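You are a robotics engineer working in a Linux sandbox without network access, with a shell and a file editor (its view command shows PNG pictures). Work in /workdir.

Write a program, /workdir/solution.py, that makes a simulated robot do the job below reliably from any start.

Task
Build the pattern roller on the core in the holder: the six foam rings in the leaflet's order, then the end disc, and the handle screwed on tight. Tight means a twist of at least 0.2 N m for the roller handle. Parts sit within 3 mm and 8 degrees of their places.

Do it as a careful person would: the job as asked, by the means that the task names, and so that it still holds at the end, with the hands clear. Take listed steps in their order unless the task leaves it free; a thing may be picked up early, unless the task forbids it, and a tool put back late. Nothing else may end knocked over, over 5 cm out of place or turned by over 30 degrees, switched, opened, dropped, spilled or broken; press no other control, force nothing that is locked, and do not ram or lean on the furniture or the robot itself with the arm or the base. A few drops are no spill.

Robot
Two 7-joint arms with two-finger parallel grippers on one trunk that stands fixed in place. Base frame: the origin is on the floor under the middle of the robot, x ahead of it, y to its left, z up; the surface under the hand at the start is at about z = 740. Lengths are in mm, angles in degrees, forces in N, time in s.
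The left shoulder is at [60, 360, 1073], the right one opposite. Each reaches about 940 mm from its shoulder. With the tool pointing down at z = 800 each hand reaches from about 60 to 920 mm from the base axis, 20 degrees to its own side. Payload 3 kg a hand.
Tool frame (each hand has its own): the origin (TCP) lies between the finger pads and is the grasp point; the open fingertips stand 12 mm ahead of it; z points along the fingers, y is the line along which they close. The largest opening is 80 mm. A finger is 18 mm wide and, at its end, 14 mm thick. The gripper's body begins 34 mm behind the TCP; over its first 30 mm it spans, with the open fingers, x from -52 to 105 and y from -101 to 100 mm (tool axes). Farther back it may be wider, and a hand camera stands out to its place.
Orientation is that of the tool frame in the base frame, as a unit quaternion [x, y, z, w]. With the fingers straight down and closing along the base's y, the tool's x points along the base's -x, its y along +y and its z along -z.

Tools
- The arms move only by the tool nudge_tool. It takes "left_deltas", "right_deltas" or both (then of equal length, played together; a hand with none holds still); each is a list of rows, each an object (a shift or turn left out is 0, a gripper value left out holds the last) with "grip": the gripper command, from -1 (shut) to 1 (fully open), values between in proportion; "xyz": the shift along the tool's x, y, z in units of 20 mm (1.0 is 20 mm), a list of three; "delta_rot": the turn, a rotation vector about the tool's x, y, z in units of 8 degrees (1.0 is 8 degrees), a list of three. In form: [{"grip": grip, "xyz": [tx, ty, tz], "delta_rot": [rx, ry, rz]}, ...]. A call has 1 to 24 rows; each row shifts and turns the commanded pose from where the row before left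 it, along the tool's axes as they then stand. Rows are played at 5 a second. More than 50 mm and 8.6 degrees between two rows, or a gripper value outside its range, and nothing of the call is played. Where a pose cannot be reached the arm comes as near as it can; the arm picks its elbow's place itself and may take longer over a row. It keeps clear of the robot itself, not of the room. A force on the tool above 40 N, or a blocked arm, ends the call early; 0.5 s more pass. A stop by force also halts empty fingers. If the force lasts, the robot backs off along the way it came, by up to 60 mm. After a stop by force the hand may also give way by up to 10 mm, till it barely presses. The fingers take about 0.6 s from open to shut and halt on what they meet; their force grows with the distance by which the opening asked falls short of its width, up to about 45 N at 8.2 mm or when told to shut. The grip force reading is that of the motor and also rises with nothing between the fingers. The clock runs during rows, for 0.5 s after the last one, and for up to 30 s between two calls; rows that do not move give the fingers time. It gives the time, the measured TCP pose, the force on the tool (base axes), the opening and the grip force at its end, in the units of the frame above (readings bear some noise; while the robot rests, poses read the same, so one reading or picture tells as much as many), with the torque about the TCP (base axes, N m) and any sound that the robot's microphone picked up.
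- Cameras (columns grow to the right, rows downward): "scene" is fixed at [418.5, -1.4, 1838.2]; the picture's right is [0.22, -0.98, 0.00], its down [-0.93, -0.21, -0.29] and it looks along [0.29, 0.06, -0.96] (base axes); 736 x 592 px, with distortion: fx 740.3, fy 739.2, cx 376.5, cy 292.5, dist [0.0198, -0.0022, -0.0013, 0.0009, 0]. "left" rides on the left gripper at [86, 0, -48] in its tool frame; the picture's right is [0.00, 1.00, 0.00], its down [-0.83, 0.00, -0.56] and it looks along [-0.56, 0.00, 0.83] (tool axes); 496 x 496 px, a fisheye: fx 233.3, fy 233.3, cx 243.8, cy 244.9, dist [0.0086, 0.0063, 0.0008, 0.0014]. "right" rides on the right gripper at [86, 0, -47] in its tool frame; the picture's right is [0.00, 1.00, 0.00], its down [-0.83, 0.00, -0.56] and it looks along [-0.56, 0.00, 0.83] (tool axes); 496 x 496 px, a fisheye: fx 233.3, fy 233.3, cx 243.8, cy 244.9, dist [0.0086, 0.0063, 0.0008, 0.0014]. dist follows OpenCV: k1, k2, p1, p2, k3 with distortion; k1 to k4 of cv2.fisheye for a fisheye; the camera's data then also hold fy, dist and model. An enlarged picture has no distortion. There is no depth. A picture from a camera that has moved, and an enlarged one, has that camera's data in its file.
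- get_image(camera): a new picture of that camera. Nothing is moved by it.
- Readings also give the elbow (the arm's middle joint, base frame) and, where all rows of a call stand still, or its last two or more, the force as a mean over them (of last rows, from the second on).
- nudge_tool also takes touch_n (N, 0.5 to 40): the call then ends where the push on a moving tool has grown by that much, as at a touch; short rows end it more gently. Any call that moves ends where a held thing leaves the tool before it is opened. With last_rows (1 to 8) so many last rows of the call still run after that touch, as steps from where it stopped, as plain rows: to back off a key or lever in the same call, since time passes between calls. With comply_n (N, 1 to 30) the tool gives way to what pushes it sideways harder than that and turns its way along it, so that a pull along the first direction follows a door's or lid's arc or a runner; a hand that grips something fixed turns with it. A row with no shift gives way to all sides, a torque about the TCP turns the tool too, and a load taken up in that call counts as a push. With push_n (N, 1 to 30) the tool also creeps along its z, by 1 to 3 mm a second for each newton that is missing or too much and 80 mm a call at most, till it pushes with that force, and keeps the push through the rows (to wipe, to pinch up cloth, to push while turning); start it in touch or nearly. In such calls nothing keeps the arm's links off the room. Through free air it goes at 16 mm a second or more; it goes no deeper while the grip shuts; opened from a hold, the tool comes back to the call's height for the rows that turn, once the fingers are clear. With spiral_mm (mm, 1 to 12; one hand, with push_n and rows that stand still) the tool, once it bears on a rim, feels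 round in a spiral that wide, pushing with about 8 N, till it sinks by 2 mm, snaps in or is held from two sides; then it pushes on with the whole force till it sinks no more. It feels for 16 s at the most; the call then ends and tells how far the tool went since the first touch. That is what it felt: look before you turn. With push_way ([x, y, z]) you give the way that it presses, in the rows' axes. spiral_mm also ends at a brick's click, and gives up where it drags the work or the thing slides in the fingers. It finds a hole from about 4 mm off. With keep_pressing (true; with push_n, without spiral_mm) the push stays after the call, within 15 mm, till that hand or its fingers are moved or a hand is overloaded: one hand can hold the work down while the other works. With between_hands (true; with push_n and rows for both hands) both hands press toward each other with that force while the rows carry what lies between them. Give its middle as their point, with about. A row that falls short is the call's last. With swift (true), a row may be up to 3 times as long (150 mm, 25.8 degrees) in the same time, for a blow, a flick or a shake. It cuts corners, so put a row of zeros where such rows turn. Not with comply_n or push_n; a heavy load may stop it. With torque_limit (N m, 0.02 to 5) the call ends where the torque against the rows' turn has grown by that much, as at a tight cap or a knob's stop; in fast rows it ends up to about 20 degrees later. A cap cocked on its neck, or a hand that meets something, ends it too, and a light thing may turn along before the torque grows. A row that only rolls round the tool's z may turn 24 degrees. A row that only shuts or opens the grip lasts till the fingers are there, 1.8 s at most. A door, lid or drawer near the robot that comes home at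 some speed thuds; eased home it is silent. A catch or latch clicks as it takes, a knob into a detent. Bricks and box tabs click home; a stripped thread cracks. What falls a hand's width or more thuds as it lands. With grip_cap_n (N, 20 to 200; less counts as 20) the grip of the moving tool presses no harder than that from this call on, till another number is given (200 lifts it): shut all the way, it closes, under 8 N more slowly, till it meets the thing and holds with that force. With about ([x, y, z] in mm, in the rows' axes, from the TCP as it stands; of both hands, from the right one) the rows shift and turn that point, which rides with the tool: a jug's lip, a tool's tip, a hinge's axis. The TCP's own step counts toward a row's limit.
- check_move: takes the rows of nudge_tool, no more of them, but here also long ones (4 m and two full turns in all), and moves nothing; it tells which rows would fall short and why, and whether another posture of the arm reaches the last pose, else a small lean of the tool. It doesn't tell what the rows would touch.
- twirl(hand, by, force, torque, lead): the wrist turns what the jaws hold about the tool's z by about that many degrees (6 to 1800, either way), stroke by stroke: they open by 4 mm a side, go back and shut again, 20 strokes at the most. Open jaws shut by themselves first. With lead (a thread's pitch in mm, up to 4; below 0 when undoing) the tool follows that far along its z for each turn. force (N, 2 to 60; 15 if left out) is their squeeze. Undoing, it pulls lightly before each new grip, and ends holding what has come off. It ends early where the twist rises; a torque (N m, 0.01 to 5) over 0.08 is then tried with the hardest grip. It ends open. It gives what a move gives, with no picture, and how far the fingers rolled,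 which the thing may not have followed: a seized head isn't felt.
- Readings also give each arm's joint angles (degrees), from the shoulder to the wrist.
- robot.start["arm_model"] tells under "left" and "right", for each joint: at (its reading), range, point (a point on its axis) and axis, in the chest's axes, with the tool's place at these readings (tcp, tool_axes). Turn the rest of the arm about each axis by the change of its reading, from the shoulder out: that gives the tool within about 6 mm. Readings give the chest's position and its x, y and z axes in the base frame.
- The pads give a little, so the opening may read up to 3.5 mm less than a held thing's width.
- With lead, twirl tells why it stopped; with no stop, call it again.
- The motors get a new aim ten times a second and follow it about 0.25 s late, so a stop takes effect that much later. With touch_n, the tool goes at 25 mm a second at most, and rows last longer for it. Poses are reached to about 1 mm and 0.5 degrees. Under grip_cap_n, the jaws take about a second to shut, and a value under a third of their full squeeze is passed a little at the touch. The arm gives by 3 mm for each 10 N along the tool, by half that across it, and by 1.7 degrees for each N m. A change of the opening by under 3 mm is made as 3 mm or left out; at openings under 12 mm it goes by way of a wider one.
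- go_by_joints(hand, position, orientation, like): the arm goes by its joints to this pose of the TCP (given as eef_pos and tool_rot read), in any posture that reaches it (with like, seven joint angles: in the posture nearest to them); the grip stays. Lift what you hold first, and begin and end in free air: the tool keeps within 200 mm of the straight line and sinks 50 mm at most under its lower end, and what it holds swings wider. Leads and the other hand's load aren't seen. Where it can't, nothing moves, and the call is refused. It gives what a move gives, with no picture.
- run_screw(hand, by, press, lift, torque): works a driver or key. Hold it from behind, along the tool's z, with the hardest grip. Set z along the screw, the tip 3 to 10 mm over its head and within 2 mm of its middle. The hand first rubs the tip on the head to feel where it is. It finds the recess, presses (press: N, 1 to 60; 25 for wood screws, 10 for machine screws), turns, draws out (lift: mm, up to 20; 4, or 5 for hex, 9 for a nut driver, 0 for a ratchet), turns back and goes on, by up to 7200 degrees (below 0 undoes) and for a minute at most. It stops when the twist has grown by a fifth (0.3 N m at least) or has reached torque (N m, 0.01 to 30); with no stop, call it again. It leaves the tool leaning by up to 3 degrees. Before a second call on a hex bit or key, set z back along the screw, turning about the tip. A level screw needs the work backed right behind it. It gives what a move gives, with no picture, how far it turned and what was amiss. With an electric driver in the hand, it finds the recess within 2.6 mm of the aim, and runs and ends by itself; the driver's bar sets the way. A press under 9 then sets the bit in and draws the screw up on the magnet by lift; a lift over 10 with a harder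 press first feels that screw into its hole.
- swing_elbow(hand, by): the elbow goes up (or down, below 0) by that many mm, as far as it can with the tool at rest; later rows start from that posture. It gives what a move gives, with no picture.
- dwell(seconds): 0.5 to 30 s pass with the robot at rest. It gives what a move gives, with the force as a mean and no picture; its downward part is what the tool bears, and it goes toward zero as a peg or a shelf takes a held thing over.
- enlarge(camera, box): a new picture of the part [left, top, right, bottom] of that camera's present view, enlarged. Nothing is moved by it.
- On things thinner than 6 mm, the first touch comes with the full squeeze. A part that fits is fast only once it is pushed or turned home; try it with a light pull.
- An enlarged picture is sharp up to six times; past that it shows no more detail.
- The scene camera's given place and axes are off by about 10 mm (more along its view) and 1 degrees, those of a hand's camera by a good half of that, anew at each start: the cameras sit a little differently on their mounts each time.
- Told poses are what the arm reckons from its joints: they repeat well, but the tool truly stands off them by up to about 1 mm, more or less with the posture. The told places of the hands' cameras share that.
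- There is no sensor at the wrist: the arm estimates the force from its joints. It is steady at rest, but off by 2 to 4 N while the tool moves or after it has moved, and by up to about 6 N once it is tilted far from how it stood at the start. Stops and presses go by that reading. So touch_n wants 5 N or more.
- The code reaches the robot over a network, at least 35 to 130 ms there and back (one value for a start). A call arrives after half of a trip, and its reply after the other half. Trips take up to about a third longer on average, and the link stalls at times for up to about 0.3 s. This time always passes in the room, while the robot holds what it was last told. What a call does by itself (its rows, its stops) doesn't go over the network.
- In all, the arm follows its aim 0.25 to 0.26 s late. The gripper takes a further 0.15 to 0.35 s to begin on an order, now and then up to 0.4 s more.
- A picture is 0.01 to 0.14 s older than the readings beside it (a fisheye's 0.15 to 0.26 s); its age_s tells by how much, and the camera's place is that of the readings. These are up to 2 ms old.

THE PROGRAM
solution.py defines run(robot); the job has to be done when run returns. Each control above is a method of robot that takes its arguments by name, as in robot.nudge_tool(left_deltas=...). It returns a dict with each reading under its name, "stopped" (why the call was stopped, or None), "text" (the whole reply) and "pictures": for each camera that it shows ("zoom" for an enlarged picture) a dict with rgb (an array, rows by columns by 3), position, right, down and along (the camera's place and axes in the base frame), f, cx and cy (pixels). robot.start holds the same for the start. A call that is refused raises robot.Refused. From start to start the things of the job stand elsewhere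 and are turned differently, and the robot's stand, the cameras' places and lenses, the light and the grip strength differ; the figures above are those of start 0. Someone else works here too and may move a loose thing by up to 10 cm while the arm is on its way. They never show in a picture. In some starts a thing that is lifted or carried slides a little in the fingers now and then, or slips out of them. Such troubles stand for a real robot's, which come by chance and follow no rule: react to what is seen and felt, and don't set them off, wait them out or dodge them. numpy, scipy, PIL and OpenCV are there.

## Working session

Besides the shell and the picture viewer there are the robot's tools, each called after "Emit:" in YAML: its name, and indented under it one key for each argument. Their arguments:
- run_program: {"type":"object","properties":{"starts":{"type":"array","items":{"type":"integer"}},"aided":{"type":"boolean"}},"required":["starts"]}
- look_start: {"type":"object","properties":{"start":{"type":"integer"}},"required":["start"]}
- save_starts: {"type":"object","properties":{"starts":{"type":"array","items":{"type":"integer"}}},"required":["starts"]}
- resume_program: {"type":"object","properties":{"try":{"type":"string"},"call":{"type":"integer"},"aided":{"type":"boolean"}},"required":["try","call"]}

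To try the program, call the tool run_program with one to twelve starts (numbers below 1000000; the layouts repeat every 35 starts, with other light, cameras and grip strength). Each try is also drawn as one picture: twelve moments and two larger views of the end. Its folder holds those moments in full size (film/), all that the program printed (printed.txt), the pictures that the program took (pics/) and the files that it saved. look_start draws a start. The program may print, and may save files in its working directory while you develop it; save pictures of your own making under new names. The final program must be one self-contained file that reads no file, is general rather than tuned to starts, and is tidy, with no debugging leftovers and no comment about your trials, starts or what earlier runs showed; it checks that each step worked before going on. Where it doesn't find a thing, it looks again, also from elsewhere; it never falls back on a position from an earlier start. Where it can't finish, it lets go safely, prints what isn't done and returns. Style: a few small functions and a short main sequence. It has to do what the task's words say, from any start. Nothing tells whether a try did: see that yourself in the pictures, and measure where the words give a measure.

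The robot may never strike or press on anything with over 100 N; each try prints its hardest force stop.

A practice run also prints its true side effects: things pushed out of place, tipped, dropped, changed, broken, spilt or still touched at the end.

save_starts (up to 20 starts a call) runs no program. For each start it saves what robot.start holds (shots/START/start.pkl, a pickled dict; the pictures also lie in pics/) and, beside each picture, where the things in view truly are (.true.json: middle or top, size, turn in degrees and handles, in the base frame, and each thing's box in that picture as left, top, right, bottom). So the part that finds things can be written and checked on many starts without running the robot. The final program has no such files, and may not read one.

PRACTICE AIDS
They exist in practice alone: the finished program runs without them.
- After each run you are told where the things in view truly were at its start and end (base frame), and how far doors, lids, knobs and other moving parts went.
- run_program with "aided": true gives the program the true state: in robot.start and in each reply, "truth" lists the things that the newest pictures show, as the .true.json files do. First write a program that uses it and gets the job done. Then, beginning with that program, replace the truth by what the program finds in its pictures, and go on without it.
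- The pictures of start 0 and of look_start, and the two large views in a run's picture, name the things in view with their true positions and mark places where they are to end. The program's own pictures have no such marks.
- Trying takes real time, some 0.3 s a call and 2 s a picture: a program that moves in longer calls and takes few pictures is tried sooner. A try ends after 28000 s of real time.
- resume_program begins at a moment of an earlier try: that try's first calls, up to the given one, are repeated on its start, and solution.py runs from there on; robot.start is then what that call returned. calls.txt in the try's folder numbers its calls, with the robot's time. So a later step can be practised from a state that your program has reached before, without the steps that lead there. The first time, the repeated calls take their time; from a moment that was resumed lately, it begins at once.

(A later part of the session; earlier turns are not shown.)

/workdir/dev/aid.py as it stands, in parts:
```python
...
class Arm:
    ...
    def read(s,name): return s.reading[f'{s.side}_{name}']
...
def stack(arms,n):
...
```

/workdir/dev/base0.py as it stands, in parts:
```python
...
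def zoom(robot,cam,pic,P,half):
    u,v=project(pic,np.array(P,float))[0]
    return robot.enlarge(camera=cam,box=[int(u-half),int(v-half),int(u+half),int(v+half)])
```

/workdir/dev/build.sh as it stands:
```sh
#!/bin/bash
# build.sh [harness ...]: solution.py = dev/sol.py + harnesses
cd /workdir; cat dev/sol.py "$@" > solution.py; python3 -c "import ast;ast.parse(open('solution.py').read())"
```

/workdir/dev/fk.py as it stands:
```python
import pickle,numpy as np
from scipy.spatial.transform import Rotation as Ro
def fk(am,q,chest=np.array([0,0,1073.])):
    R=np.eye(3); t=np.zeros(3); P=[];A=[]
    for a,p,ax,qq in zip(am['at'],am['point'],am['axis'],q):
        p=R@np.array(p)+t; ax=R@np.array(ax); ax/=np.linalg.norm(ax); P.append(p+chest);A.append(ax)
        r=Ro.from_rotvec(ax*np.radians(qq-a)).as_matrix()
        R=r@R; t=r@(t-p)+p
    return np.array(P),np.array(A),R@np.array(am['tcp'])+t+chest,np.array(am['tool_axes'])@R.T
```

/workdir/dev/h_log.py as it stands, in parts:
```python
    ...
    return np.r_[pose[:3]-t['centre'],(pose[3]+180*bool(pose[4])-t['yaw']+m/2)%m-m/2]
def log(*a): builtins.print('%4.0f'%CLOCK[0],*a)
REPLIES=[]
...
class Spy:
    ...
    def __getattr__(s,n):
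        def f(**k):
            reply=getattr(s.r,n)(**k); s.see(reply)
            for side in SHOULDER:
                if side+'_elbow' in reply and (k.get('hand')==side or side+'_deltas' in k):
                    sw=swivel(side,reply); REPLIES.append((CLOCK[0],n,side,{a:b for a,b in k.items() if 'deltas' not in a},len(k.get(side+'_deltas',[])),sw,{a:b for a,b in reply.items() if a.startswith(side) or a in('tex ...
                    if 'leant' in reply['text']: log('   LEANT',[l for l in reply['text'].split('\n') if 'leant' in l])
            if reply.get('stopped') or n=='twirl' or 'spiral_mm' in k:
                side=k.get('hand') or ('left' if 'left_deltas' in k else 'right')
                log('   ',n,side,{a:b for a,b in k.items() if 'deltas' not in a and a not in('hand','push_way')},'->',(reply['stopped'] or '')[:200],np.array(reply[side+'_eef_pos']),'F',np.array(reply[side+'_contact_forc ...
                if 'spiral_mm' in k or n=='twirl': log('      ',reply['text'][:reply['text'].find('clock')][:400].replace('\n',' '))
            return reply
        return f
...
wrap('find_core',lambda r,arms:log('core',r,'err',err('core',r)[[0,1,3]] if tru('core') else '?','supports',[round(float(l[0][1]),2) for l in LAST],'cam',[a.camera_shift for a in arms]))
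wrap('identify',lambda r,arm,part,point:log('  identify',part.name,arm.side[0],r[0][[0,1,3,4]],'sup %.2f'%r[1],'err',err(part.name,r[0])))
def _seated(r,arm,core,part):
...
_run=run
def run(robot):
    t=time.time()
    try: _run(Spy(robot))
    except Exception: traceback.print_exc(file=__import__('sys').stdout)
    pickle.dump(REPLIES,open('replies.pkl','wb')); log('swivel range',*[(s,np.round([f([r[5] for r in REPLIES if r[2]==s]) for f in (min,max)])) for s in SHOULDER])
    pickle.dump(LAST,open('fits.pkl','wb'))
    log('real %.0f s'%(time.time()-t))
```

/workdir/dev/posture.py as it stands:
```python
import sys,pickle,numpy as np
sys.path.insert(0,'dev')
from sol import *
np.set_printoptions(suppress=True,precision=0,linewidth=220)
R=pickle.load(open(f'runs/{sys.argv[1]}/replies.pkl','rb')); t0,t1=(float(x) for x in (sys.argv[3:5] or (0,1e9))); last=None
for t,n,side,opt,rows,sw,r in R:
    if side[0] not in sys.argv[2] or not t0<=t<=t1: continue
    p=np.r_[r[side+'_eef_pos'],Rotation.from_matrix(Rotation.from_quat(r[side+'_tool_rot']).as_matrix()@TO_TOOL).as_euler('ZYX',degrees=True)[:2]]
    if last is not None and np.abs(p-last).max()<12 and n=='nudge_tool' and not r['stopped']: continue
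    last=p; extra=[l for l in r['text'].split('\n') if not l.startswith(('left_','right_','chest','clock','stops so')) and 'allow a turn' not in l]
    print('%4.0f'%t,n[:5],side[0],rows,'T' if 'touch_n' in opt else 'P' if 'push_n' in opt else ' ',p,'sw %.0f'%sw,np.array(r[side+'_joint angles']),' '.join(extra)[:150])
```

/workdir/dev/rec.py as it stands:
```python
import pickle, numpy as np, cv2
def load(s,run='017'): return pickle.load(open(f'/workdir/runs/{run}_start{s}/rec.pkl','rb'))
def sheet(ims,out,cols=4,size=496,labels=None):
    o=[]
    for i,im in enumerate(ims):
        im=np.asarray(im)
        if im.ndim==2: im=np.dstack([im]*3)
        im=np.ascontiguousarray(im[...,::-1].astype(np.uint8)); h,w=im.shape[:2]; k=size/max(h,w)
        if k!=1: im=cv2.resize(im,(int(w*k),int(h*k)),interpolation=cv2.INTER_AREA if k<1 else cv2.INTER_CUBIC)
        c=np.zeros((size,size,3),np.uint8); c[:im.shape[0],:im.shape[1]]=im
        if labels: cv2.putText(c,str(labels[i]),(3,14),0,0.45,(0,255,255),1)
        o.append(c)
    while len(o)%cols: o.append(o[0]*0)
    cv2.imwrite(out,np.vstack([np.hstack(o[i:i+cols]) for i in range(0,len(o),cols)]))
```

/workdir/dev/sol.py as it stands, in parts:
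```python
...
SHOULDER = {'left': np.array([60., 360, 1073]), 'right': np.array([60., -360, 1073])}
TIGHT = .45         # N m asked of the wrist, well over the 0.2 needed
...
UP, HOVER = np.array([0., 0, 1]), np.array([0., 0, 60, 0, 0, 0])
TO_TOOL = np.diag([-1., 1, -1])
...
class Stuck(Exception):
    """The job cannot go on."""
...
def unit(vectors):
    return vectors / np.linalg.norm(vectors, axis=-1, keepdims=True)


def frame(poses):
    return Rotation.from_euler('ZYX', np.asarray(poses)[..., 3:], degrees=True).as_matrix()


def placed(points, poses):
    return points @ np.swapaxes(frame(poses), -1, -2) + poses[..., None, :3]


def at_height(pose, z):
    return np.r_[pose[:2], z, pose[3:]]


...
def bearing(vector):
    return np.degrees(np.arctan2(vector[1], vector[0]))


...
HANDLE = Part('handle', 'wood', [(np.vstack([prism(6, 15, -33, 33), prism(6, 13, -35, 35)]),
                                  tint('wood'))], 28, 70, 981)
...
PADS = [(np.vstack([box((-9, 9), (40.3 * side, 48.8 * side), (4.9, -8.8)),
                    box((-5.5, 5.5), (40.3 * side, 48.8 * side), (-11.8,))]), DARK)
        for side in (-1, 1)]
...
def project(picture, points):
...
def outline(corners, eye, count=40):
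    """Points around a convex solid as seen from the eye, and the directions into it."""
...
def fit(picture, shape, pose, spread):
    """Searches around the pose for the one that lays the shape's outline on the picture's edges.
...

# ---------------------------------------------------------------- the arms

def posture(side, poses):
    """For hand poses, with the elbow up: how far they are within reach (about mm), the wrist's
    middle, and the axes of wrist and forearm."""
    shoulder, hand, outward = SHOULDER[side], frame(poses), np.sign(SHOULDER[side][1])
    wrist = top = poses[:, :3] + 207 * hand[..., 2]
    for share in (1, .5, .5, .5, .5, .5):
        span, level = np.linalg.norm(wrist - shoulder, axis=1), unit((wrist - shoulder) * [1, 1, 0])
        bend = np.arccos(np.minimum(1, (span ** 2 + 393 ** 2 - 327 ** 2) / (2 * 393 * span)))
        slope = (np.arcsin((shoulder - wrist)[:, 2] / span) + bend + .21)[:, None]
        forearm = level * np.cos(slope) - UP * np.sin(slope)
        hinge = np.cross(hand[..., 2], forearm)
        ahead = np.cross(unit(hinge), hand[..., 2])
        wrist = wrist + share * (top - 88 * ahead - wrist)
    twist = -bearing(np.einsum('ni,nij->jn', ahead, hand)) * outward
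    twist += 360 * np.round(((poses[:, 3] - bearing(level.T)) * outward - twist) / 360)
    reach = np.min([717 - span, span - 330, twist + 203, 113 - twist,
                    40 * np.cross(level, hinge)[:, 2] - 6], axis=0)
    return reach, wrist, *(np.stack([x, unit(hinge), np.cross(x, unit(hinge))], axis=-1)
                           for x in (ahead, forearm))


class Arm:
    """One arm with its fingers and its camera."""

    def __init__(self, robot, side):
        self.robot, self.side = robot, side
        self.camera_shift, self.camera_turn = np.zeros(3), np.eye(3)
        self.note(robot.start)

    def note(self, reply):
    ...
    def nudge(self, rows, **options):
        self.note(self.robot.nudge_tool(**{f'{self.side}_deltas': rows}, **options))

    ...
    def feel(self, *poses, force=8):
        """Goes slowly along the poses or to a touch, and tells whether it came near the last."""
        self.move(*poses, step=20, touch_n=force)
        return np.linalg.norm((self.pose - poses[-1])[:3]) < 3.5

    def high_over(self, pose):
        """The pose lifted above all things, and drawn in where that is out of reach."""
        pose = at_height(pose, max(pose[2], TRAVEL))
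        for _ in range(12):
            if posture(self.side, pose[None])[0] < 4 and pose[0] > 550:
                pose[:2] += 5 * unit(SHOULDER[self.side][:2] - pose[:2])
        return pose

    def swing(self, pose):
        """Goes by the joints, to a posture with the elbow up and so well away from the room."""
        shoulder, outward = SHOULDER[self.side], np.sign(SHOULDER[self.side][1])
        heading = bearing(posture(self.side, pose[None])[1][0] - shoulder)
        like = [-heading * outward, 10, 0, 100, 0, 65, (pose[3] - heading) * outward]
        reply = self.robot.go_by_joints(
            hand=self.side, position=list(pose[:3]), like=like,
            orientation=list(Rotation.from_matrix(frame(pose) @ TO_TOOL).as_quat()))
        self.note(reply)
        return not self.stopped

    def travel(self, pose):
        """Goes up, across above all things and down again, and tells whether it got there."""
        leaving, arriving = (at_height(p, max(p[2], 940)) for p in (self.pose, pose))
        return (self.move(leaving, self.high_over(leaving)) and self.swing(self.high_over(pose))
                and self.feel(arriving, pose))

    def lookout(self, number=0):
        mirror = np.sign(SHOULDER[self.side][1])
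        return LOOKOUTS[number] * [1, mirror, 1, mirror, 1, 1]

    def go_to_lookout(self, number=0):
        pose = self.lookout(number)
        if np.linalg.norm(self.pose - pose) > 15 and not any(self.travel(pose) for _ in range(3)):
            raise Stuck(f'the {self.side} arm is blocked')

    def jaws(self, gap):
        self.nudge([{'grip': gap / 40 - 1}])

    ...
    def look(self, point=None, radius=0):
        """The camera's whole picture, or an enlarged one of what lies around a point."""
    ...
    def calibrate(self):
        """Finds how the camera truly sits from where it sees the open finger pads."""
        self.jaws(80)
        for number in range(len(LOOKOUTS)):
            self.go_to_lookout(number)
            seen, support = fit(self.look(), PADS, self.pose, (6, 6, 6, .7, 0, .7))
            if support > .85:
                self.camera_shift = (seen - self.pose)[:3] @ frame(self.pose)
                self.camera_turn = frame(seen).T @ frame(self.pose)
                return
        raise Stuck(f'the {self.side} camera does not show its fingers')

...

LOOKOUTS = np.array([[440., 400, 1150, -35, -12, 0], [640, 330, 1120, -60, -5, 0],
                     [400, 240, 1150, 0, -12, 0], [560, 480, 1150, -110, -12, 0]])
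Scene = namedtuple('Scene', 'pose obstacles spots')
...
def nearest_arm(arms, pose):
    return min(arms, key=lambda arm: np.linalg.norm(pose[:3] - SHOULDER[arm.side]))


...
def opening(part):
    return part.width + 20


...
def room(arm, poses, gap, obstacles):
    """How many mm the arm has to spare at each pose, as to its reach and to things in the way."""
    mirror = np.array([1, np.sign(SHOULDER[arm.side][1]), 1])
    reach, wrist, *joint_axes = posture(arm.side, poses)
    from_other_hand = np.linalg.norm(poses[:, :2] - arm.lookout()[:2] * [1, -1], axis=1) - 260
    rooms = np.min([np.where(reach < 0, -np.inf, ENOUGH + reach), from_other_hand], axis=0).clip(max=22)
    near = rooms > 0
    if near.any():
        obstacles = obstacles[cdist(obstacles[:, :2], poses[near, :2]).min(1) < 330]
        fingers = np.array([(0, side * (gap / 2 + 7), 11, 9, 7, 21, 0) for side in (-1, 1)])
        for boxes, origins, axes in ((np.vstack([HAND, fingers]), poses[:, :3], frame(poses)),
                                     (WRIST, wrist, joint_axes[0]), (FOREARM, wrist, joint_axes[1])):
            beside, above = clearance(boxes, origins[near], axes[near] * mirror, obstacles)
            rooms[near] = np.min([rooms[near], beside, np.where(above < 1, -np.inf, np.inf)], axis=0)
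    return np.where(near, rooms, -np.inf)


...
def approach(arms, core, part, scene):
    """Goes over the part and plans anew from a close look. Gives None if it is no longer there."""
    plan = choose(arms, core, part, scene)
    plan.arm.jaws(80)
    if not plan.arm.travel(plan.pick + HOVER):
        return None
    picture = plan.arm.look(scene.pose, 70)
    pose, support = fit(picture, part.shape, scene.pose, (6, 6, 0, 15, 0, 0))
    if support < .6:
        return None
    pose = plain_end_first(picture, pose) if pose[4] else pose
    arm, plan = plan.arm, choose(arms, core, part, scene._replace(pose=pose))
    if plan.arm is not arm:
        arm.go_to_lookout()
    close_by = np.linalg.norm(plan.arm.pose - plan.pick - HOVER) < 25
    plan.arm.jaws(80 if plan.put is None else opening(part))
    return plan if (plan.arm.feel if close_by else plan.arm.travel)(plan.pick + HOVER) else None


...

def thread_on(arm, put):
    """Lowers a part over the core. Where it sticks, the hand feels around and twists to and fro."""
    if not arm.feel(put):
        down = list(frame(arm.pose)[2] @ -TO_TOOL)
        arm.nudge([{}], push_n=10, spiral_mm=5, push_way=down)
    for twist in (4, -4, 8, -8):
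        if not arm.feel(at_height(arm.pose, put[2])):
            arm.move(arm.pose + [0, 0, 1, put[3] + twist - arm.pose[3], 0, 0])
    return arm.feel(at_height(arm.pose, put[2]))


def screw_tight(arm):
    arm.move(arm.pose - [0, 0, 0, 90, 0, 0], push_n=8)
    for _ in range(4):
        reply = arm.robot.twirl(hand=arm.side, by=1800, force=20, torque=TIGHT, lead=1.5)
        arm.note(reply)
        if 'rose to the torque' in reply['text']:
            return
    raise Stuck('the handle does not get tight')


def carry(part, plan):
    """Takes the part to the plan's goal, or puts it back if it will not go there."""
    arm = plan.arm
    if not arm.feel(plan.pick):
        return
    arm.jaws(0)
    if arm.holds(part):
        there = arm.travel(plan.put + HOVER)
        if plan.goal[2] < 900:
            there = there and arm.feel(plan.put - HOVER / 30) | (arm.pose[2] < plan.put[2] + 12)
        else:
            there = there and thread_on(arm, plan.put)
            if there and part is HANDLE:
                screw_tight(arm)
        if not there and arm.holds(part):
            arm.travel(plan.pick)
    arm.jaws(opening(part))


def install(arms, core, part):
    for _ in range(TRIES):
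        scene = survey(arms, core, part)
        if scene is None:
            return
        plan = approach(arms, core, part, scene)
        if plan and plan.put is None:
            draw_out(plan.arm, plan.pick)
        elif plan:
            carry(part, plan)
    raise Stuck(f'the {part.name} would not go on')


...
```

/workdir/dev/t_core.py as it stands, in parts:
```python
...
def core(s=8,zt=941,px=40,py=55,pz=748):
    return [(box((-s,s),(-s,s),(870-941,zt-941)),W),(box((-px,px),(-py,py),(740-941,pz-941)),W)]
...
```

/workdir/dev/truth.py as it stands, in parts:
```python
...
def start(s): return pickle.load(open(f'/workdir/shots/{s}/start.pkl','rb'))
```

```bash
cd /workdir; cp dev/sol.py dev/sol_v1.py
grep -v "plan \|identify" runs/023_start2/printed.txt | cut -c1-60,230-330 | head -32; python3 dev/posture.py 023_start2 l 0 60;  python3 dev/posture.py 023_start2 l 420 700 | cut -c1-250
```

```text
  51 core [660.   49.9 740.   -0.6   0.    0. ] err [ 0.  -0
  71   approach red ring ok sup 0.93 err [-0.4  1.2  0.  -1.
  93   thread_on True [-0.3 -0.2  0.1  0.2  0.1  0.4] gap 52
 100   seated red ring l True true z 837.0
 119   approach orange ring FAILED sup 0.00 err [ 23.4  77. 
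 146   approach orange ring ok sup 0.97 err [-0.6  1.1  0.  
 168   thread_on True [-0.2 -0.5 -0.1  0.1 -0.  -0.1] gap 52
 175   seated orange ring l True true z 855.0
 195   approach yellow ring ok sup 0.91 err [ 2.1 -0.2  0.  
 218   thread_on True [-0.2 -0.2 -0.4  0.1  0.1 -0.2] gap 52
 225   seated yellow ring l True true z 873.0
 247   approach green ring ok sup 0.83 err [-0.7  1.2  0.   
 268   thread_on True [-0.2 -0.5  0.  -0.2  0.   0. ] gap 52
 276   seated green ring l True true z 891.0
 296   approach blue ring ok sup 0.85 err [0.9 0.9 0.  1.3]
 318   thread_on True [ 0.6 -0.2  0.5 -0.   0.2  0.2] gap 52
 325   seated blue ring l True true z 909.0
 346   approach purple ring ok sup 0.93 err [-0.3  1.5  0.  
 369   thread_on True [ 0.2  0.3  0.  -0.1 -0.1  0.2] gap 52
 376   seated purple ring l True true z 927.0
 396   approach end disc ok sup 0.94 err [ 1.7 -0.1  0.  -0.
 417   thread_on True [-0.1 -0.2  0.2  0.1  0.1 -0. ] gap 45
 424   seated end disc l True true z 941.0
 445   approach handle ok sup 1.00 err [-0.1  0.6  0.  -0.1]
 468     nudge_tool left {'touch_n': 8} -> stopped in row 5 .3 -0.5 -0.1]
 495   approach handle ok sup 1.00 err [ 1.8 -0.5  0.  -0.5]
 508     nudge_tool left {'touch_n': 8} -> stopped in row 4 [ 0.4 -1.5 -0.7]
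 525     nudge_tool left {'push_n': 10, 'spiral_mm': 5} ->  
 525        
 530   thread_on True [-1.2 -5.3 -0.4  0.1 -0.7  0.3] gap 29
 600     twirl left {'by': 1800, 'force': 20, 'torque': 0.45
 600        
   1 nudge l 1   [ 429.  362. 1089.    0.    0.] sw 1 [  1. -33.  -1. 148.  -1.  65.   0.] 
   4 go_by l 0   [ 440.  400. 1150.  -35.  -12.] sw 1 [ -9. -38.  -0. 145.   9.  65. -48.] 
  18 go_by l 0   [ 652.   47. 1079.   62.    0.] sw -3 [34. 22. -8. 88.  3. 71. 88.] 
  21 nudge l 5 T [ 652.   48. 1021.   62.    0.] sw -4 [ 36.  24. -10.  93.   4.  63.  87.] 
  23 nudge l 4   [ 652.   49. 1080.   62.    0.] sw -4 [ 36.  21. -10.  88.   4.  70.  88.] 
  25 go_by l 0   [ 652.   48. 1080.  -28.    0.] sw 1 [26. 21.  2. 88. -1. 70.  0.] 
  29 nudge l 5 T [ 652.   48. 1020.  -28.    0.] sw -1 [29. 24. -1. 94.  0. 63. -0.] 
  30 nudge l 4   [ 652.   48. 1080.  -28.   -0.] sw -0 [29. 21. -1. 88.  0. 70. -0.] 
  33 go_by l 0   [ 652.   48. 1080. -118.    0.] sw 1 [ 25.  21.   3.  88.  -1.  70. -89.] 
  37 nudge l 5 T [ 652.   48. 1020. -118.    0.] sw 1 [ 25.  24.   3.  94.  -2.  63. -89.] 
  38 nudge l 4   [ 652.   48. 1081. -118.    0.] sw 2 [ 25.  21.   4.  88.  -2.  71. -89.] 
  41 go_by l 0   [ 652.   48. 1080.  152.   -0.] sw 4 [  19.   22.   10.   88.   -4.   71. -178.] 
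  44 nudge l 6 T [ 652.   48. 1020.  152.    0.] sw 5 [  19.   24.   10.   94.   -4.   63. -178.] 
  46 nudge l 4   [ 651.   48. 1080.  152.    0.] sw 4 [  18.   22.   11.   88.   -4.   70. -178.] 
  50 go_by l 0   [ 440.  400. 1150.  -35.  -12.] sw 0 [-10. -38.   0. 145.  10.  64. -48.] 
 423 go_by l 0   [ 440.  401. 1150.  -35.  -12.] sw 1 [ -9. -38.  -0. 144.   9.  65. -48.] 
 431 go_by l 0   [ 761.  249. 1080.   31.  -20.] sw -1 [ 17.  21.  -6.  94. -15.  52.  50.] 
 442 nudge l 16 T [760. 248. 816.  31. -20.] sw -3 [ 18.  43.  -9. 100. -18.  23.  59.] 
 448 nudge l 5 T [761. 250. 756.  31. -20.] sw -5 [ 19.  51. -10.  97. -18.  19.  60.] 
 452 nudge l 10   [ 761.  250. 1081.   31.  -20.] sw -2 [ 18.  21.  -8.  94. -14.  51.  49.] 
 455 go_by l 0   [ 433.  -66. 1080.   -0.   70.] sw 31 [  8.  47.  41.  71.  24. 119.  55.] 
 464 nudge l 13 T [435. -65. 859.  -0.  70.] sw 31 [ 13.  63.  33.  73.  14. 106.  42.] 
 468 nudge l 5 T [434. -66. 798.   0.  70.] sw 32 [ 15.  70.  32.  68.  11. 103.  41.] stopped in row 5 (left hand): the force on the tool changed by as much as was asked; the commanded pose now lies on the row's line, as far along as th
 471 nudge l 9   [ 434.  -65. 1081.    0.   70.] sw 30 [  9.  46.  39.  71.  25. 120.  54.] 
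 474 go_by l 0   [ 440.  400. 1150.  -35.  -12.] sw 1 [ -9. -38.  -0. 144.   9.  65. -48.] 
 483 go_by l 0   [ 429.  -64. 1080.  -60.    0.] sw 0 [ 45.   2.   4. 115.  -0.  63. -11.] 
 492 nudge l 13 T [429. -64. 860. -60.   0.] sw 0 [ 48.  21.   1. 125.  -1.  34. -11.] 
 498 nudge l 4 T [432. -67. 801. -60.  -0.] sw 1 [ 47.  29.   1. 123.  -1.  28. -11.] 
 502 nudge l 9   [ 432.  -67. 1080.  -60.   -0.] sw 0 [ 45.   3.   4. 114.   0.  63. -11.] 
 503 go_by l 0   [ 660.   51. 1080.   -0.    0.] sw -2 [31. 23. -5. 86.  2. 71. 26.] 
 508 nudge l 4 T [ 661.   49. 1017.   -0.   -0.] sw -2 [31. 25. -4. 92.  2. 63. 26.] stopped in row 4 (left hand): the force on the tool changed by as much as was asked; the commanded pose now lies on the row's line, as far along as th
 533 nudge l 14 P [ 658.   43. 1010.  -90.   -1.] sw 5 [ 19.  26.  10.  93.  -4.  62. -60.] 
 600 twirl l 0   [ 660.   49. 1006.  119.    0.] sw 22 [  -6.   32.   41.   92.  -22.   65. -201.] fingers rolled: 1050.0 strokes: 7
 646 twirl l 0   [ 659.   50. 1005.  171.    0.] sw 17 [  -0.   29.   34.   93.  -18.   63. -152.] fingers rolled: 311.0 strokes: 5 stopped: the twist at the wrist rose to the torque asked for
 648 nudge l 4   [ 659.   51. 1080.  171.    0.] sw 16 [  -1.   26.   35.   86.  -15.   72. -153.] 
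 652 go_by l 0   [ 440.  400. 1150.  -35.  -12.] sw 0 [-10. -38.  -0. 145.   9.  64. -48.] 
 658 go_by l 0   [ 640.  330. 1120.  -60.   -5.] sw 0 [ -2.   2.   4. 109.   4.  66. -60.] 
 670 go_by l 0   [ 400.  240. 1150.    0.  -12.] sw -1 [ 21. -44.   0. 149.  -4.  63.  23.] 
```

```bash
cd /workdir; python3 - <<'E'
import pickle
R=pickle.load(open('runs/023_start2/replies.pkl','rb'))
for t,n,side,opt,rows,sw,r in R:
    if 503<t<650: print(round(t),n,opt.keys(),r['left_eef_pos'],r['left_contact_force'],r['left_ft_torque'],r['left_finger_gap'],[l for l in r['text'].split('\n') if not l.startswith(('left_','right_','chest','clock','stops so'))])
E
grep -n " 50[0-9]\.\| 52[0-9]\." runs/023_start2/calls.txt; cat > dev/fits.py <<'E'
import sys,pickle; sys.path.insert(0,'dev')
from sol import *
from rec import sheet
def drawn(rec,k=1):
    (pose,sup),pic,shape=rec[:3]; im=np.ascontiguousarray(pic['rgb']).copy()
    eye=(pic['position']-pose[:3])@frame(pose)
    for c,_ in shape:
        for u,v in project(pic,placed(outline(c,eye)[0],pose)): cv2.circle(im,(int(u*16),int(v*16)),14,(255,255,255),-1,cv2.LINE_AA,4)
    return im
def fits(run): return pickle.load(open(f'runs/{run}/fits.pkl','rb'))
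E
python3 - <<'E'
import sys; sys.path.insert(0,'/workdir/dev')
import os; os.chdir('/workdir')
from fits import *
F=[f for f in fits('023_start2') if f[5]=='approach'][-4:]
ims=[drawn(f) for f in F]
import glob
z=sorted(glob.glob('runs/023_start2/pics/*zoom.png'))[-5:-1]
ims+=[cv2.imread(p)[...,::-1].copy() for p in z]
sheet(ims,'tmp/a.png',4,400,['']*8)
E
```

```text
503 go_by_joints dict_keys(['hand', 'position', 'like', 'orientation']) [660.5, 50.8, 1079.8] [-1.5, -1.1, -1.1] [0.07, -0.17, 0.12] 29.4 []
505 nudge_tool dict_keys(['touch_n']) [659.0, 48.9, 1070.9] [0.7, -1.9, -2.0] [0.09, 0.15, 0.33] 29.4 ["left joints allow a turn about the tool's z of: [240.0, -100.0]"]
508 nudge_tool dict_keys(['touch_n']) [660.8, 49.2, 1017.1] [0.4, -1.5, -0.7] [0.21, -0.15, 0.07] 29.4 ["left joints allow a turn about the tool's z of: [260.0, -100.0]", "stopped in row 4 (left hand): the force on the tool changed by as much as was asked; the commanded pose now lies on the row's line, as far along as the tool got"]
525 nudge_tool dict_keys(['push_n', 'spiral_mm', 'push_way']) [659.8, 44.3, 1010.7] [1.2, 2.1, 6.3] [0.66, -0.23, 0.13] 29.4 ["left joints allow a turn about the tool's z of: [250.0, -100.0]", 'the left tool went since the first touch: [-1.5, -5.2, -0.8]']
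526 nudge_tool dict_keys(['touch_n']) [659.4, 44.2, 1010.7] [1.2, 1.8, 5.1] [0.51, -0.09, 0.14] 29.4 ["left joints allow a turn about the tool's z of: [250.0, -100.0]"]
527 nudge_tool dict_keys(['touch_n']) [659.4, 44.2, 1010.7] [1.2, 2.0, 5.2] [0.53, -0.06, 0.15] 29.4 ["left joints allow a turn about the tool's z of: [250.0, -100.0]"]
528 nudge_tool dict_keys(['touch_n']) [659.0, 44.6, 1010.6] [1.5, 1.8, 6.4] [0.66, -0.01, 0.15] 29.4 ["left joints allow a turn about the tool's z of: [250.0, -100.0]"]
529 nudge_tool dict_keys(['touch_n']) [658.8, 44.6, 1010.6] [1.7, 1.9, 4.6] [0.63, -0.05, 0.15] 29.4 ["left joints allow a turn about the tool's z of: [250.0, -100.0]"]
530 nudge_tool dict_keys(['touch_n']) [658.8, 44.6, 1010.6] [1.9, 1.8, 4.7] [0.62, 0.0, 0.14] 29.4 ["left joints allow a turn about the tool's z of: [250.0, -100.0]"]
533 nudge_tool dict_keys(['push_n']) [657.7, 43.3, 1010.3] [0.3, 1.1, 6.5] [0.13, 0.04, 0.09] 29.4 ["left joints allow a turn about the tool's z of: [170.0, -190.0]"]
600 twirl dict_keys(['hand', 'by', 'force', 'torque', 'lead']) [660.0, 48.9, 1006.0] [-0.1, 0.1, -2.2] [-0.19, -0.06, -0.06] 45.5 ['fingers rolled: 1050.0', 'strokes: 7']
646 twirl dict_keys(['hand', 'by', 'force', 'torque', 'lead']) [659.4, 50.5, 1005.1] [0.4, -0.7, -2.2] [-0.05, -0.2, -0.01] 46.2 ['fingers rolled: 311.0', 'strokes: 5', 'stopped: the twist at the wrist rose to the torque asked for']
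647 nudge_tool dict_keys([]) [659.4, 50.5, 1005.2] [0.3, -0.9, -2.2] [-0.02, -0.21, 0.0] 49.2 ["left joints allow a turn about the tool's z of: [70.0, -290.0]"]
648 nudge_tool dict_keys([]) [659.3, 50.9, 1079.8] [-1.0, -1.0, 0.3] [0.01, -0.3, 0.04] 49.2 ["left joints allow a turn about the tool's z of: [60.0, -280.0]"]
350:350 501.8 s nudge_tool
351:351 503.4 s go_by_joints
352:352 504.7 s nudge_tool
353:353 507.9 s nudge_tool
354:354 525.2 s nudge_tool
355:355 526.2 s nudge_tool
356:356 527.2 s nudge_tool
357:357 528.1 s nudge_tool
358:358 529.1 s nudge_tool
```

View /workdir/tmp/a.png

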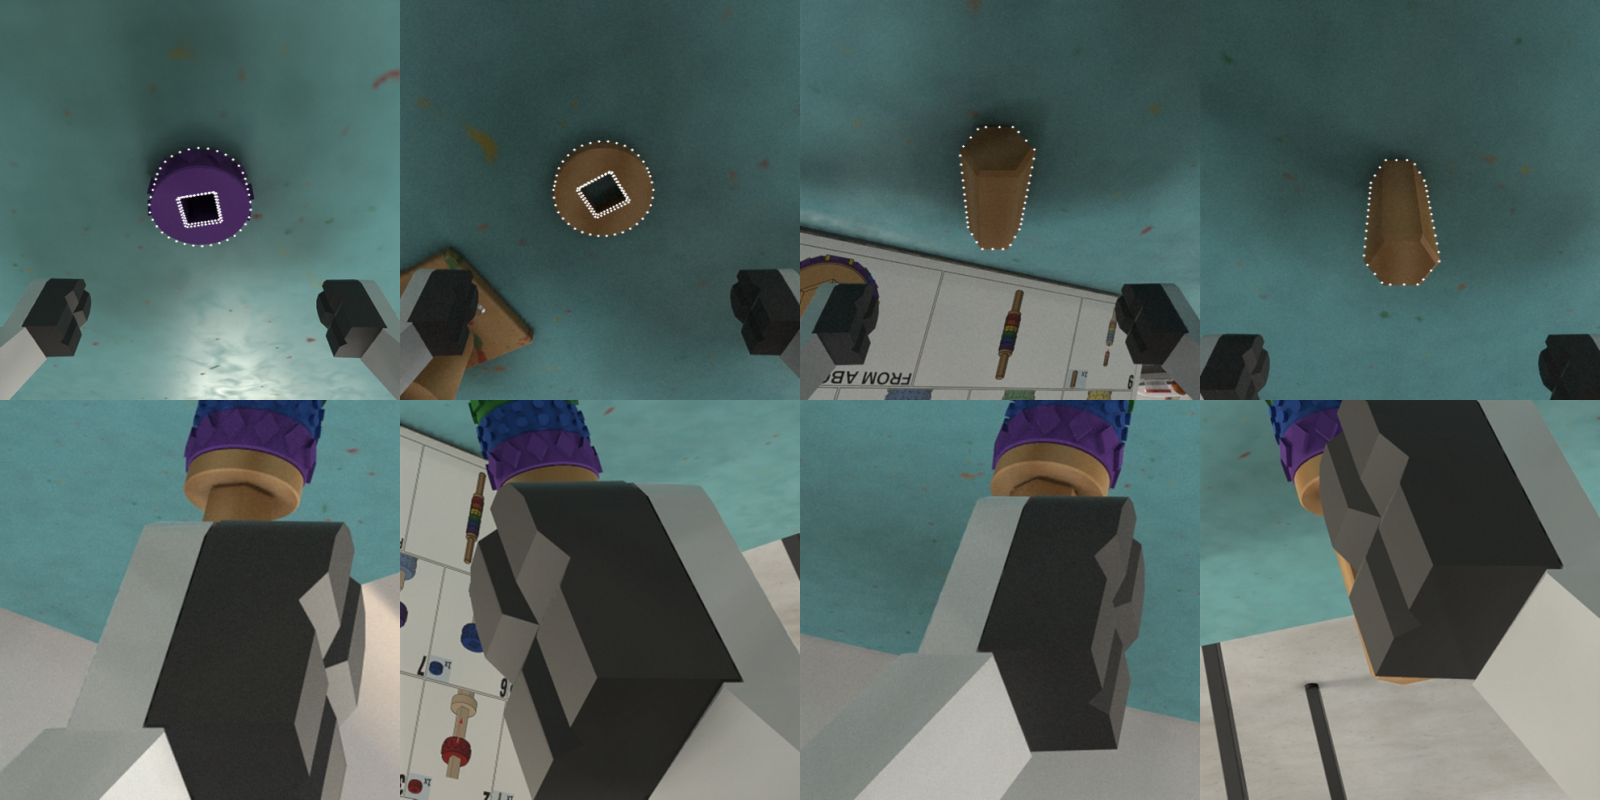

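```bash
cd /workdir; python3 - <<'E'
s=open('dev/sol.py').read()
a=s.index("def posture("); b=s.index("class Arm:")
s=s[:a]+'''def posture(side, poses):
    """How the arm stands at each of the hand poses when its elbow is up."""
    shoulder, hand, outward = SHOULDER[side], frame(poses), np.sign(SHOULDER[side][1])
    wrist = top = poses[:, :3] + 207 * hand[..., 2]
    for share in (1, .5, .5, .5, .5, .5):
        span, level = np.linalg.norm(wrist - shoulder, axis=1), unit((wrist - shoulder) * [1, 1, 0])
        at_shoulder, at_wrist = (np.arccos(np.minimum(1, (span ** 2 + sign * (393 ** 2 - 327 ** 2))
                                                      / (2 * link * span))) for sign, link in ((-1, 327), (1, 393)))
        drop = np.arcsin((shoulder - wrist)[:, 2] / span)
        upper, slope = drop - at_shoulder + 1.32, drop + at_wrist + .21
        forearm = level * np.cos(slope)[:, None] - UP * np.sin(slope)[:, None]
        hinge = np.cross(hand[..., 2], forearm)
        ahead = np.cross(unit(hinge), hand[..., 2])
        wrist = wrist + share * (top - 88 * ahead - wrist)
    heading, across = bearing(level.T), np.cross(level, hinge)[:, 2]
    twist = -bearing(np.einsum('ni,nij->jn', ahead, hand)) * outward
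    twist += 360 * np.round(((poses[:, 3] - heading) * outward - twist) / 360)
    roll = np.arctan2(-hinge[:, 2] / np.cos(slope), across) * outward
    bend = np.arccos(-np.sum(forearm * hand[..., 2], axis=1))
    joints = np.c_[-heading * outward, np.degrees([upper, 0 * upper, slope - upper + 1.57, roll, bend]).T, twist]
    reach = np.min([717 - span, span - 330, twist + 203, 113 - twist, 40 * across - 6], axis=0)
    return Posture(reach, joints, wrist, *(np.stack([x, unit(hinge), np.cross(x, unit(hinge))], axis=-1)
                                           for x in (ahead, forearm)))


'''+s[b:]
s=s.replace('''# ---------------------------------------------------------------- the arms

''','''# ---------------------------------------------------------------- the arms

Posture = namedtuple('Posture', 'reach joints wrist wrist_axes forearm_axes')


''')
s=s.replace("posture(self.side, pose[None])[0] < 4","posture(self.side, pose[None]).reach < 4")
a=s.index("        shoulder, outward = SHOULDER[self.side], np.sign(SHOULDER[self.side][1])\n        heading"); b=s.index("        return not self.stopped")
s=s[:a]+'''        self.note(self.robot.go_by_joints(
            hand=self.side, position=list(pose[:3]), like=list(posture(self.side, pose[None]).joints[0]),
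            orientation=list(Rotation.from_matrix(frame(pose) @ TO_TOOL).as_quat())))
'''+s[b:]
s=s.replace("reach, wrist, *joint_axes = posture","reach, _, wrist, *joint_axes = posture")
s=s.replace('''        pose = self.lookout(number)
''','''        pose = self.lookout(number)
''')
s=s.replace('''            raise Stuck(f'the {self.side} arm is blocked')
''','''            raise Stuck(f'the {self.side} arm is blocked')
        if self.gap < 78:
            self.jaws(80)
''')
s=s.replace("    plan.arm.jaws(80)\n    if not plan.arm.travel","    if not plan.arm.travel")
a=s.index("        self.jaws(80)\n        for number in range(len(LOOKOUTS)):"); b=s.index("        raise Stuck(f'the {self.side} camera")
s=s[:a]+'''        self.jaws(80)
        for number in range(len(LOOKOUTS)):
            seen, support = fit(self.look(), PADS, self.pose, (6, 6, 6, .7, 0, .7))
            if support > .85:
                self.camera_shift = (seen - self.pose)[:3] @ frame(self.pose)
                self.camera_turn = frame(seen).T @ frame(self.pose)
                return
            self.go_to_lookout(number)
'''+s[b:]
s=s.replace('''LOOKOUTS = np.array([[440., 400, 1150, -35, -12, 0], [640, 330, 1120, -60, -5, 0],
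                     [400, 240, 1150, 0, -12, 0], [560, 480, 1150, -110, -12, 0]])''','''LOOKOUTS = np.array([[450., 400, 1160, -40, -20, 0], [640, 330, 1120, -60, -5, 0],
                     [420, 240, 1150, 0, -12, 0], [560, 480, 1150, -110, -12, 0]])''')
a=s.index("def thread_on("); b=s.index("def carry(")
s=s[:a]+'''def thread_on(arm, put):
    """Lowers a part over the core. Where it sticks, the hand twists a little and feels around."""
    for twist in (0, 4, -4, 8, -8):
        turned = put + [0, 0, 0, twist, 0, 0]
        if arm.feel(at_height(turned, arm.pose[2] + 1), turned, force=15):
            return True
        arm.nudge([{}], push_n=10, spiral_mm=5, push_way=list(frame(arm.pose)[2] @ -TO_TOOL))
        if arm.pose[2] < put[2] + 3:
            return True
    return False


def screw_tight(arm, core):
    """Turns the handle down its thread until the wrist feels it to be tight."""
    arm.jaws(opening(HANDLE))
    if arm.travel(np.r_[core[:2], HANDLE.seat + 28, 0, 0, 0]):
        for _ in range(4):
            arm.note(arm.robot.twirl(hand=arm.side, by=1800, force=20, torque=TIGHT, lead=1.5))
            if 'rose to the torque' in (arm.stopped or ''):
                return
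    raise Stuck('the handle does not get tight')


'''+s[b:]
s=s.replace('''            if there and part is HANDLE:
                screw_tight(arm)
''','')
s=s.replace('''        install(arms, core, part)
''','''        install(arms, core, part)
    screw_tight(nearest_arm(arms, core), core)
    for arm in arms:
        arm.go_to_lookout()
''')
open('dev/sol.py','w').write(s)
E
python3 - <<'E'
import sys; sys.path.insert(0,'/workdir/dev')
from fk import *
from sol import *
np.set_printoptions(suppress=True,precision=1,linewidth=200)
AM=pickle.load(open('/workdir/shots/22/start.pkl','rb'))['arm_model']
for side in SHOULDER:
  m=np.sign(SHOULDER[side][1])
  for p in ([433,-66,798,0,70,0],[761,250,756,31,-20,0],[794,-6,757,-80,-28,0],[800,100,757,-130,40,5],[450., 400, 1160, -40, -20, 0]):
    p=np.array(p,float)*[1,m,1,m,1,m]; P=posture(side,p[None]); _,_,tcp,ax=fk(AM[side],P.joints[0])
    print(side,P.joints[0],P.reach,tcp-p[:3],np.degrees(Rotation.from_matrix(ax.T@(frame(p)@TO_TOOL).T).magnitude()).round(1))
E
```

```text
left [ 35.4  64.8   0.   66.5  35.5 110.4  27.6] [24.5] [ 0.3  0.3 -1. ] 0.0
left [  8.8  50.6   0.   94.9 -34.9  22.5  70.9] [6.6] [ 0.8 -0.4 -0.7] 0.0
left [ 23.4  72.3   0.   53.6  34.8  43.3 -80.1] [16.5] [ 0.2  0.3 -0.6] 0.0
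left [ 24.6  65.1   0.   67.6 -56.8  45.2 -66.2] [9.5] [ 0.  -0.4 -0.9] 0.0
left [-12.2 -38.   -0.  144.9  17.9  61.7 -59.1] [27.5] [1.6 0.3 1.3] 0.0
right [ 35.4  64.8   0.   66.5  35.5 110.4  27.6] [24.5] [ 0.4 -0.3 -1. ] 0.0
right [  8.8  50.6   0.   94.9 -34.9  22.5  70.9] [6.6] [ 0.8  0.3 -0.6] 0.0
right [ 23.4  72.3   0.   53.6  34.8  43.3 -80.1] [16.5] [ 0.1 -0.3 -0.5] 0.0
right [ 24.6  65.1   0.   67.6 -56.8  45.2 -66.2] [9.5] [-0.   0.4 -0.9] 0.0
right [-12.2 -38.   -0.  144.9  17.9  61.7 -59.1] [27.5] [ 1.6 -0.3  1.4] 0.0
```

```bash
cd /workdir; python3 - <<'E'
h=open('dev/h_log.py').read()
h=h.replace("def log(*a): builtins.print('%4.0f'%CLOCK[0],*a)","LOG=open('log.txt','w')\ndef log(*a): builtins.print('%4.0f'%CLOCK[0],*a,file=LOG,flush=True)")
h=h.replace("(reply['stopped'] or '')[:200]","(reply['stopped'] or '').replace('the force on the tool changed by as much as was asked','TOUCH').split('; the commanded')[0].split('hand): ')[-1][:100]")
h=h.replace("log('      ',reply['text'][:reply['text'].find('clock')][:400].replace('\\n',' '))","log('      ',[l for l in reply['text'].split('\\n') if 'since the first' in l or 'rolled' in l or 'strokes' in l])")
h=h.replace("lambda r,arm,part,point:log(","lambda r,arm,part,point:r[1]>.5 and log(")
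h=h.replace("    try: _run(Spy(robot))\n    except Exception: traceback.print_exc(file=__import__('sys').stdout)","    try: _run(Spy(robot))\n    except Exception: log(traceback.format_exc()); builtins.print(traceback.format_exc()[-300:])")
open('dev/h_log.py','w').write(h)
E
dev/build.sh dev/h_log.py
```

```text
(no output)
```

Emit:
run_program:
  starts: [12,29]
  aided: true

```text
start 12: the program ran to its end; ended at 850 s after 434 calls; force stops 0; side effects: none; picture: runs/024_start12/film.png
truly, at the start (base frame, mm): dotted foam ring middle [518.0, -213.0, 749.0], turned -169.0 degrees; barred foam ring middle [667.0, 262.0, 749.0], turned 48.0 degrees; starred foam ring middle [782.0, 248.0, 749.0], turned -65.0 degrees; chequered foam ring middle [796.0, 81.0, 749.0], turned -92.0 degrees; speckled foam ring middle [570.0, 257.0, 749.0], turned -41.0 degrees; diamond foam ring middle [747.0, -186.0, 749.0], turned 101.0 degrees; end disc middle [598.0, 91.0, 745.0], turned 152.0 degrees; roller handle middle [680.0, 182.0, 753.0], turned 0.0 degrees; roller core middle [710.0, 100.0, 852.0], turned -90.0 degrees
truly, at the end (base frame, mm): dotted foam ring middle [710.0, 100.0, 837.0], turned -1.0 degrees; barred foam ring middle [710.0, 100.0, 855.0], turned 89.0 degrees; starred foam ring middle [710.0, 100.0, 873.0], turned -91.0 degrees; chequered foam ring middle [710.0, 100.0, 891.0], turned -91.0 degrees; speckled foam ring middle [710.0, 100.0, 909.0], turned -91.0 degrees; diamond foam ring middle [710.0, 100.0, 927.0], turned -91.0 degrees; end disc middle [710.0, 100.0, 941.0], turned 178.0 degrees; roller handle middle [710.0, 100.0, 981.0], turned -24.0 degrees

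start 29: the program ran to its end; ended at 826 s after 430 calls; force stops 0; side effects: none; picture: runs/024_start29/film.png
truly, at the start (base frame, mm): dotted foam ring middle [742.0, -41.0, 749.0], turned 121.0 degrees; barred foam ring middle [862.0, 311.0, 749.0], turned -15.0 degrees; starred foam ring middle [789.0, -172.0, 749.0], turned 177.0 degrees; chequered foam ring middle [684.0, 82.0, 749.0], turned -76.0 degrees; speckled foam ring middle [736.0, 336.0, 749.0], turned 145.0 degrees; diamond foam ring middle [840.0, 13.0, 749.0], turned 1.0 degrees; end disc middle [530.0, -80.0, 745.0], turned 133.0 degrees; roller handle middle [837.0, 211.0, 753.0], turned 11.0 degrees; roller core middle [760.0, 50.0, 852.0], turned -90.0 degrees
truly, at the end (base frame, mm): dotted foam ring middle [760.0, 49.0, 837.0], turned 89.0 degrees; barred foam ring middle [760.0, 49.0, 855.0], turned -1.0 degrees; starred foam ring middle [760.0, 49.0, 873.0], turned 179.0 degrees; chequered foam ring middle [760.0, 49.0, 891.0], turned -91.0 degrees; speckled foam ring middle [760.0, 49.0, 909.0], turned 179.0 degrees; diamond foam ring middle [760.0, 50.0, 927.0], turned 89.0 degrees; end disc middle [760.0, 50.0, 941.0], turned 88.0 degrees; roller handle middle [760.0, 50.0, 981.0], turned 28.0 degrees
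```

```bash
cd /workdir; ls runs | tail -2
```

```text
024_start12
024_start29
```

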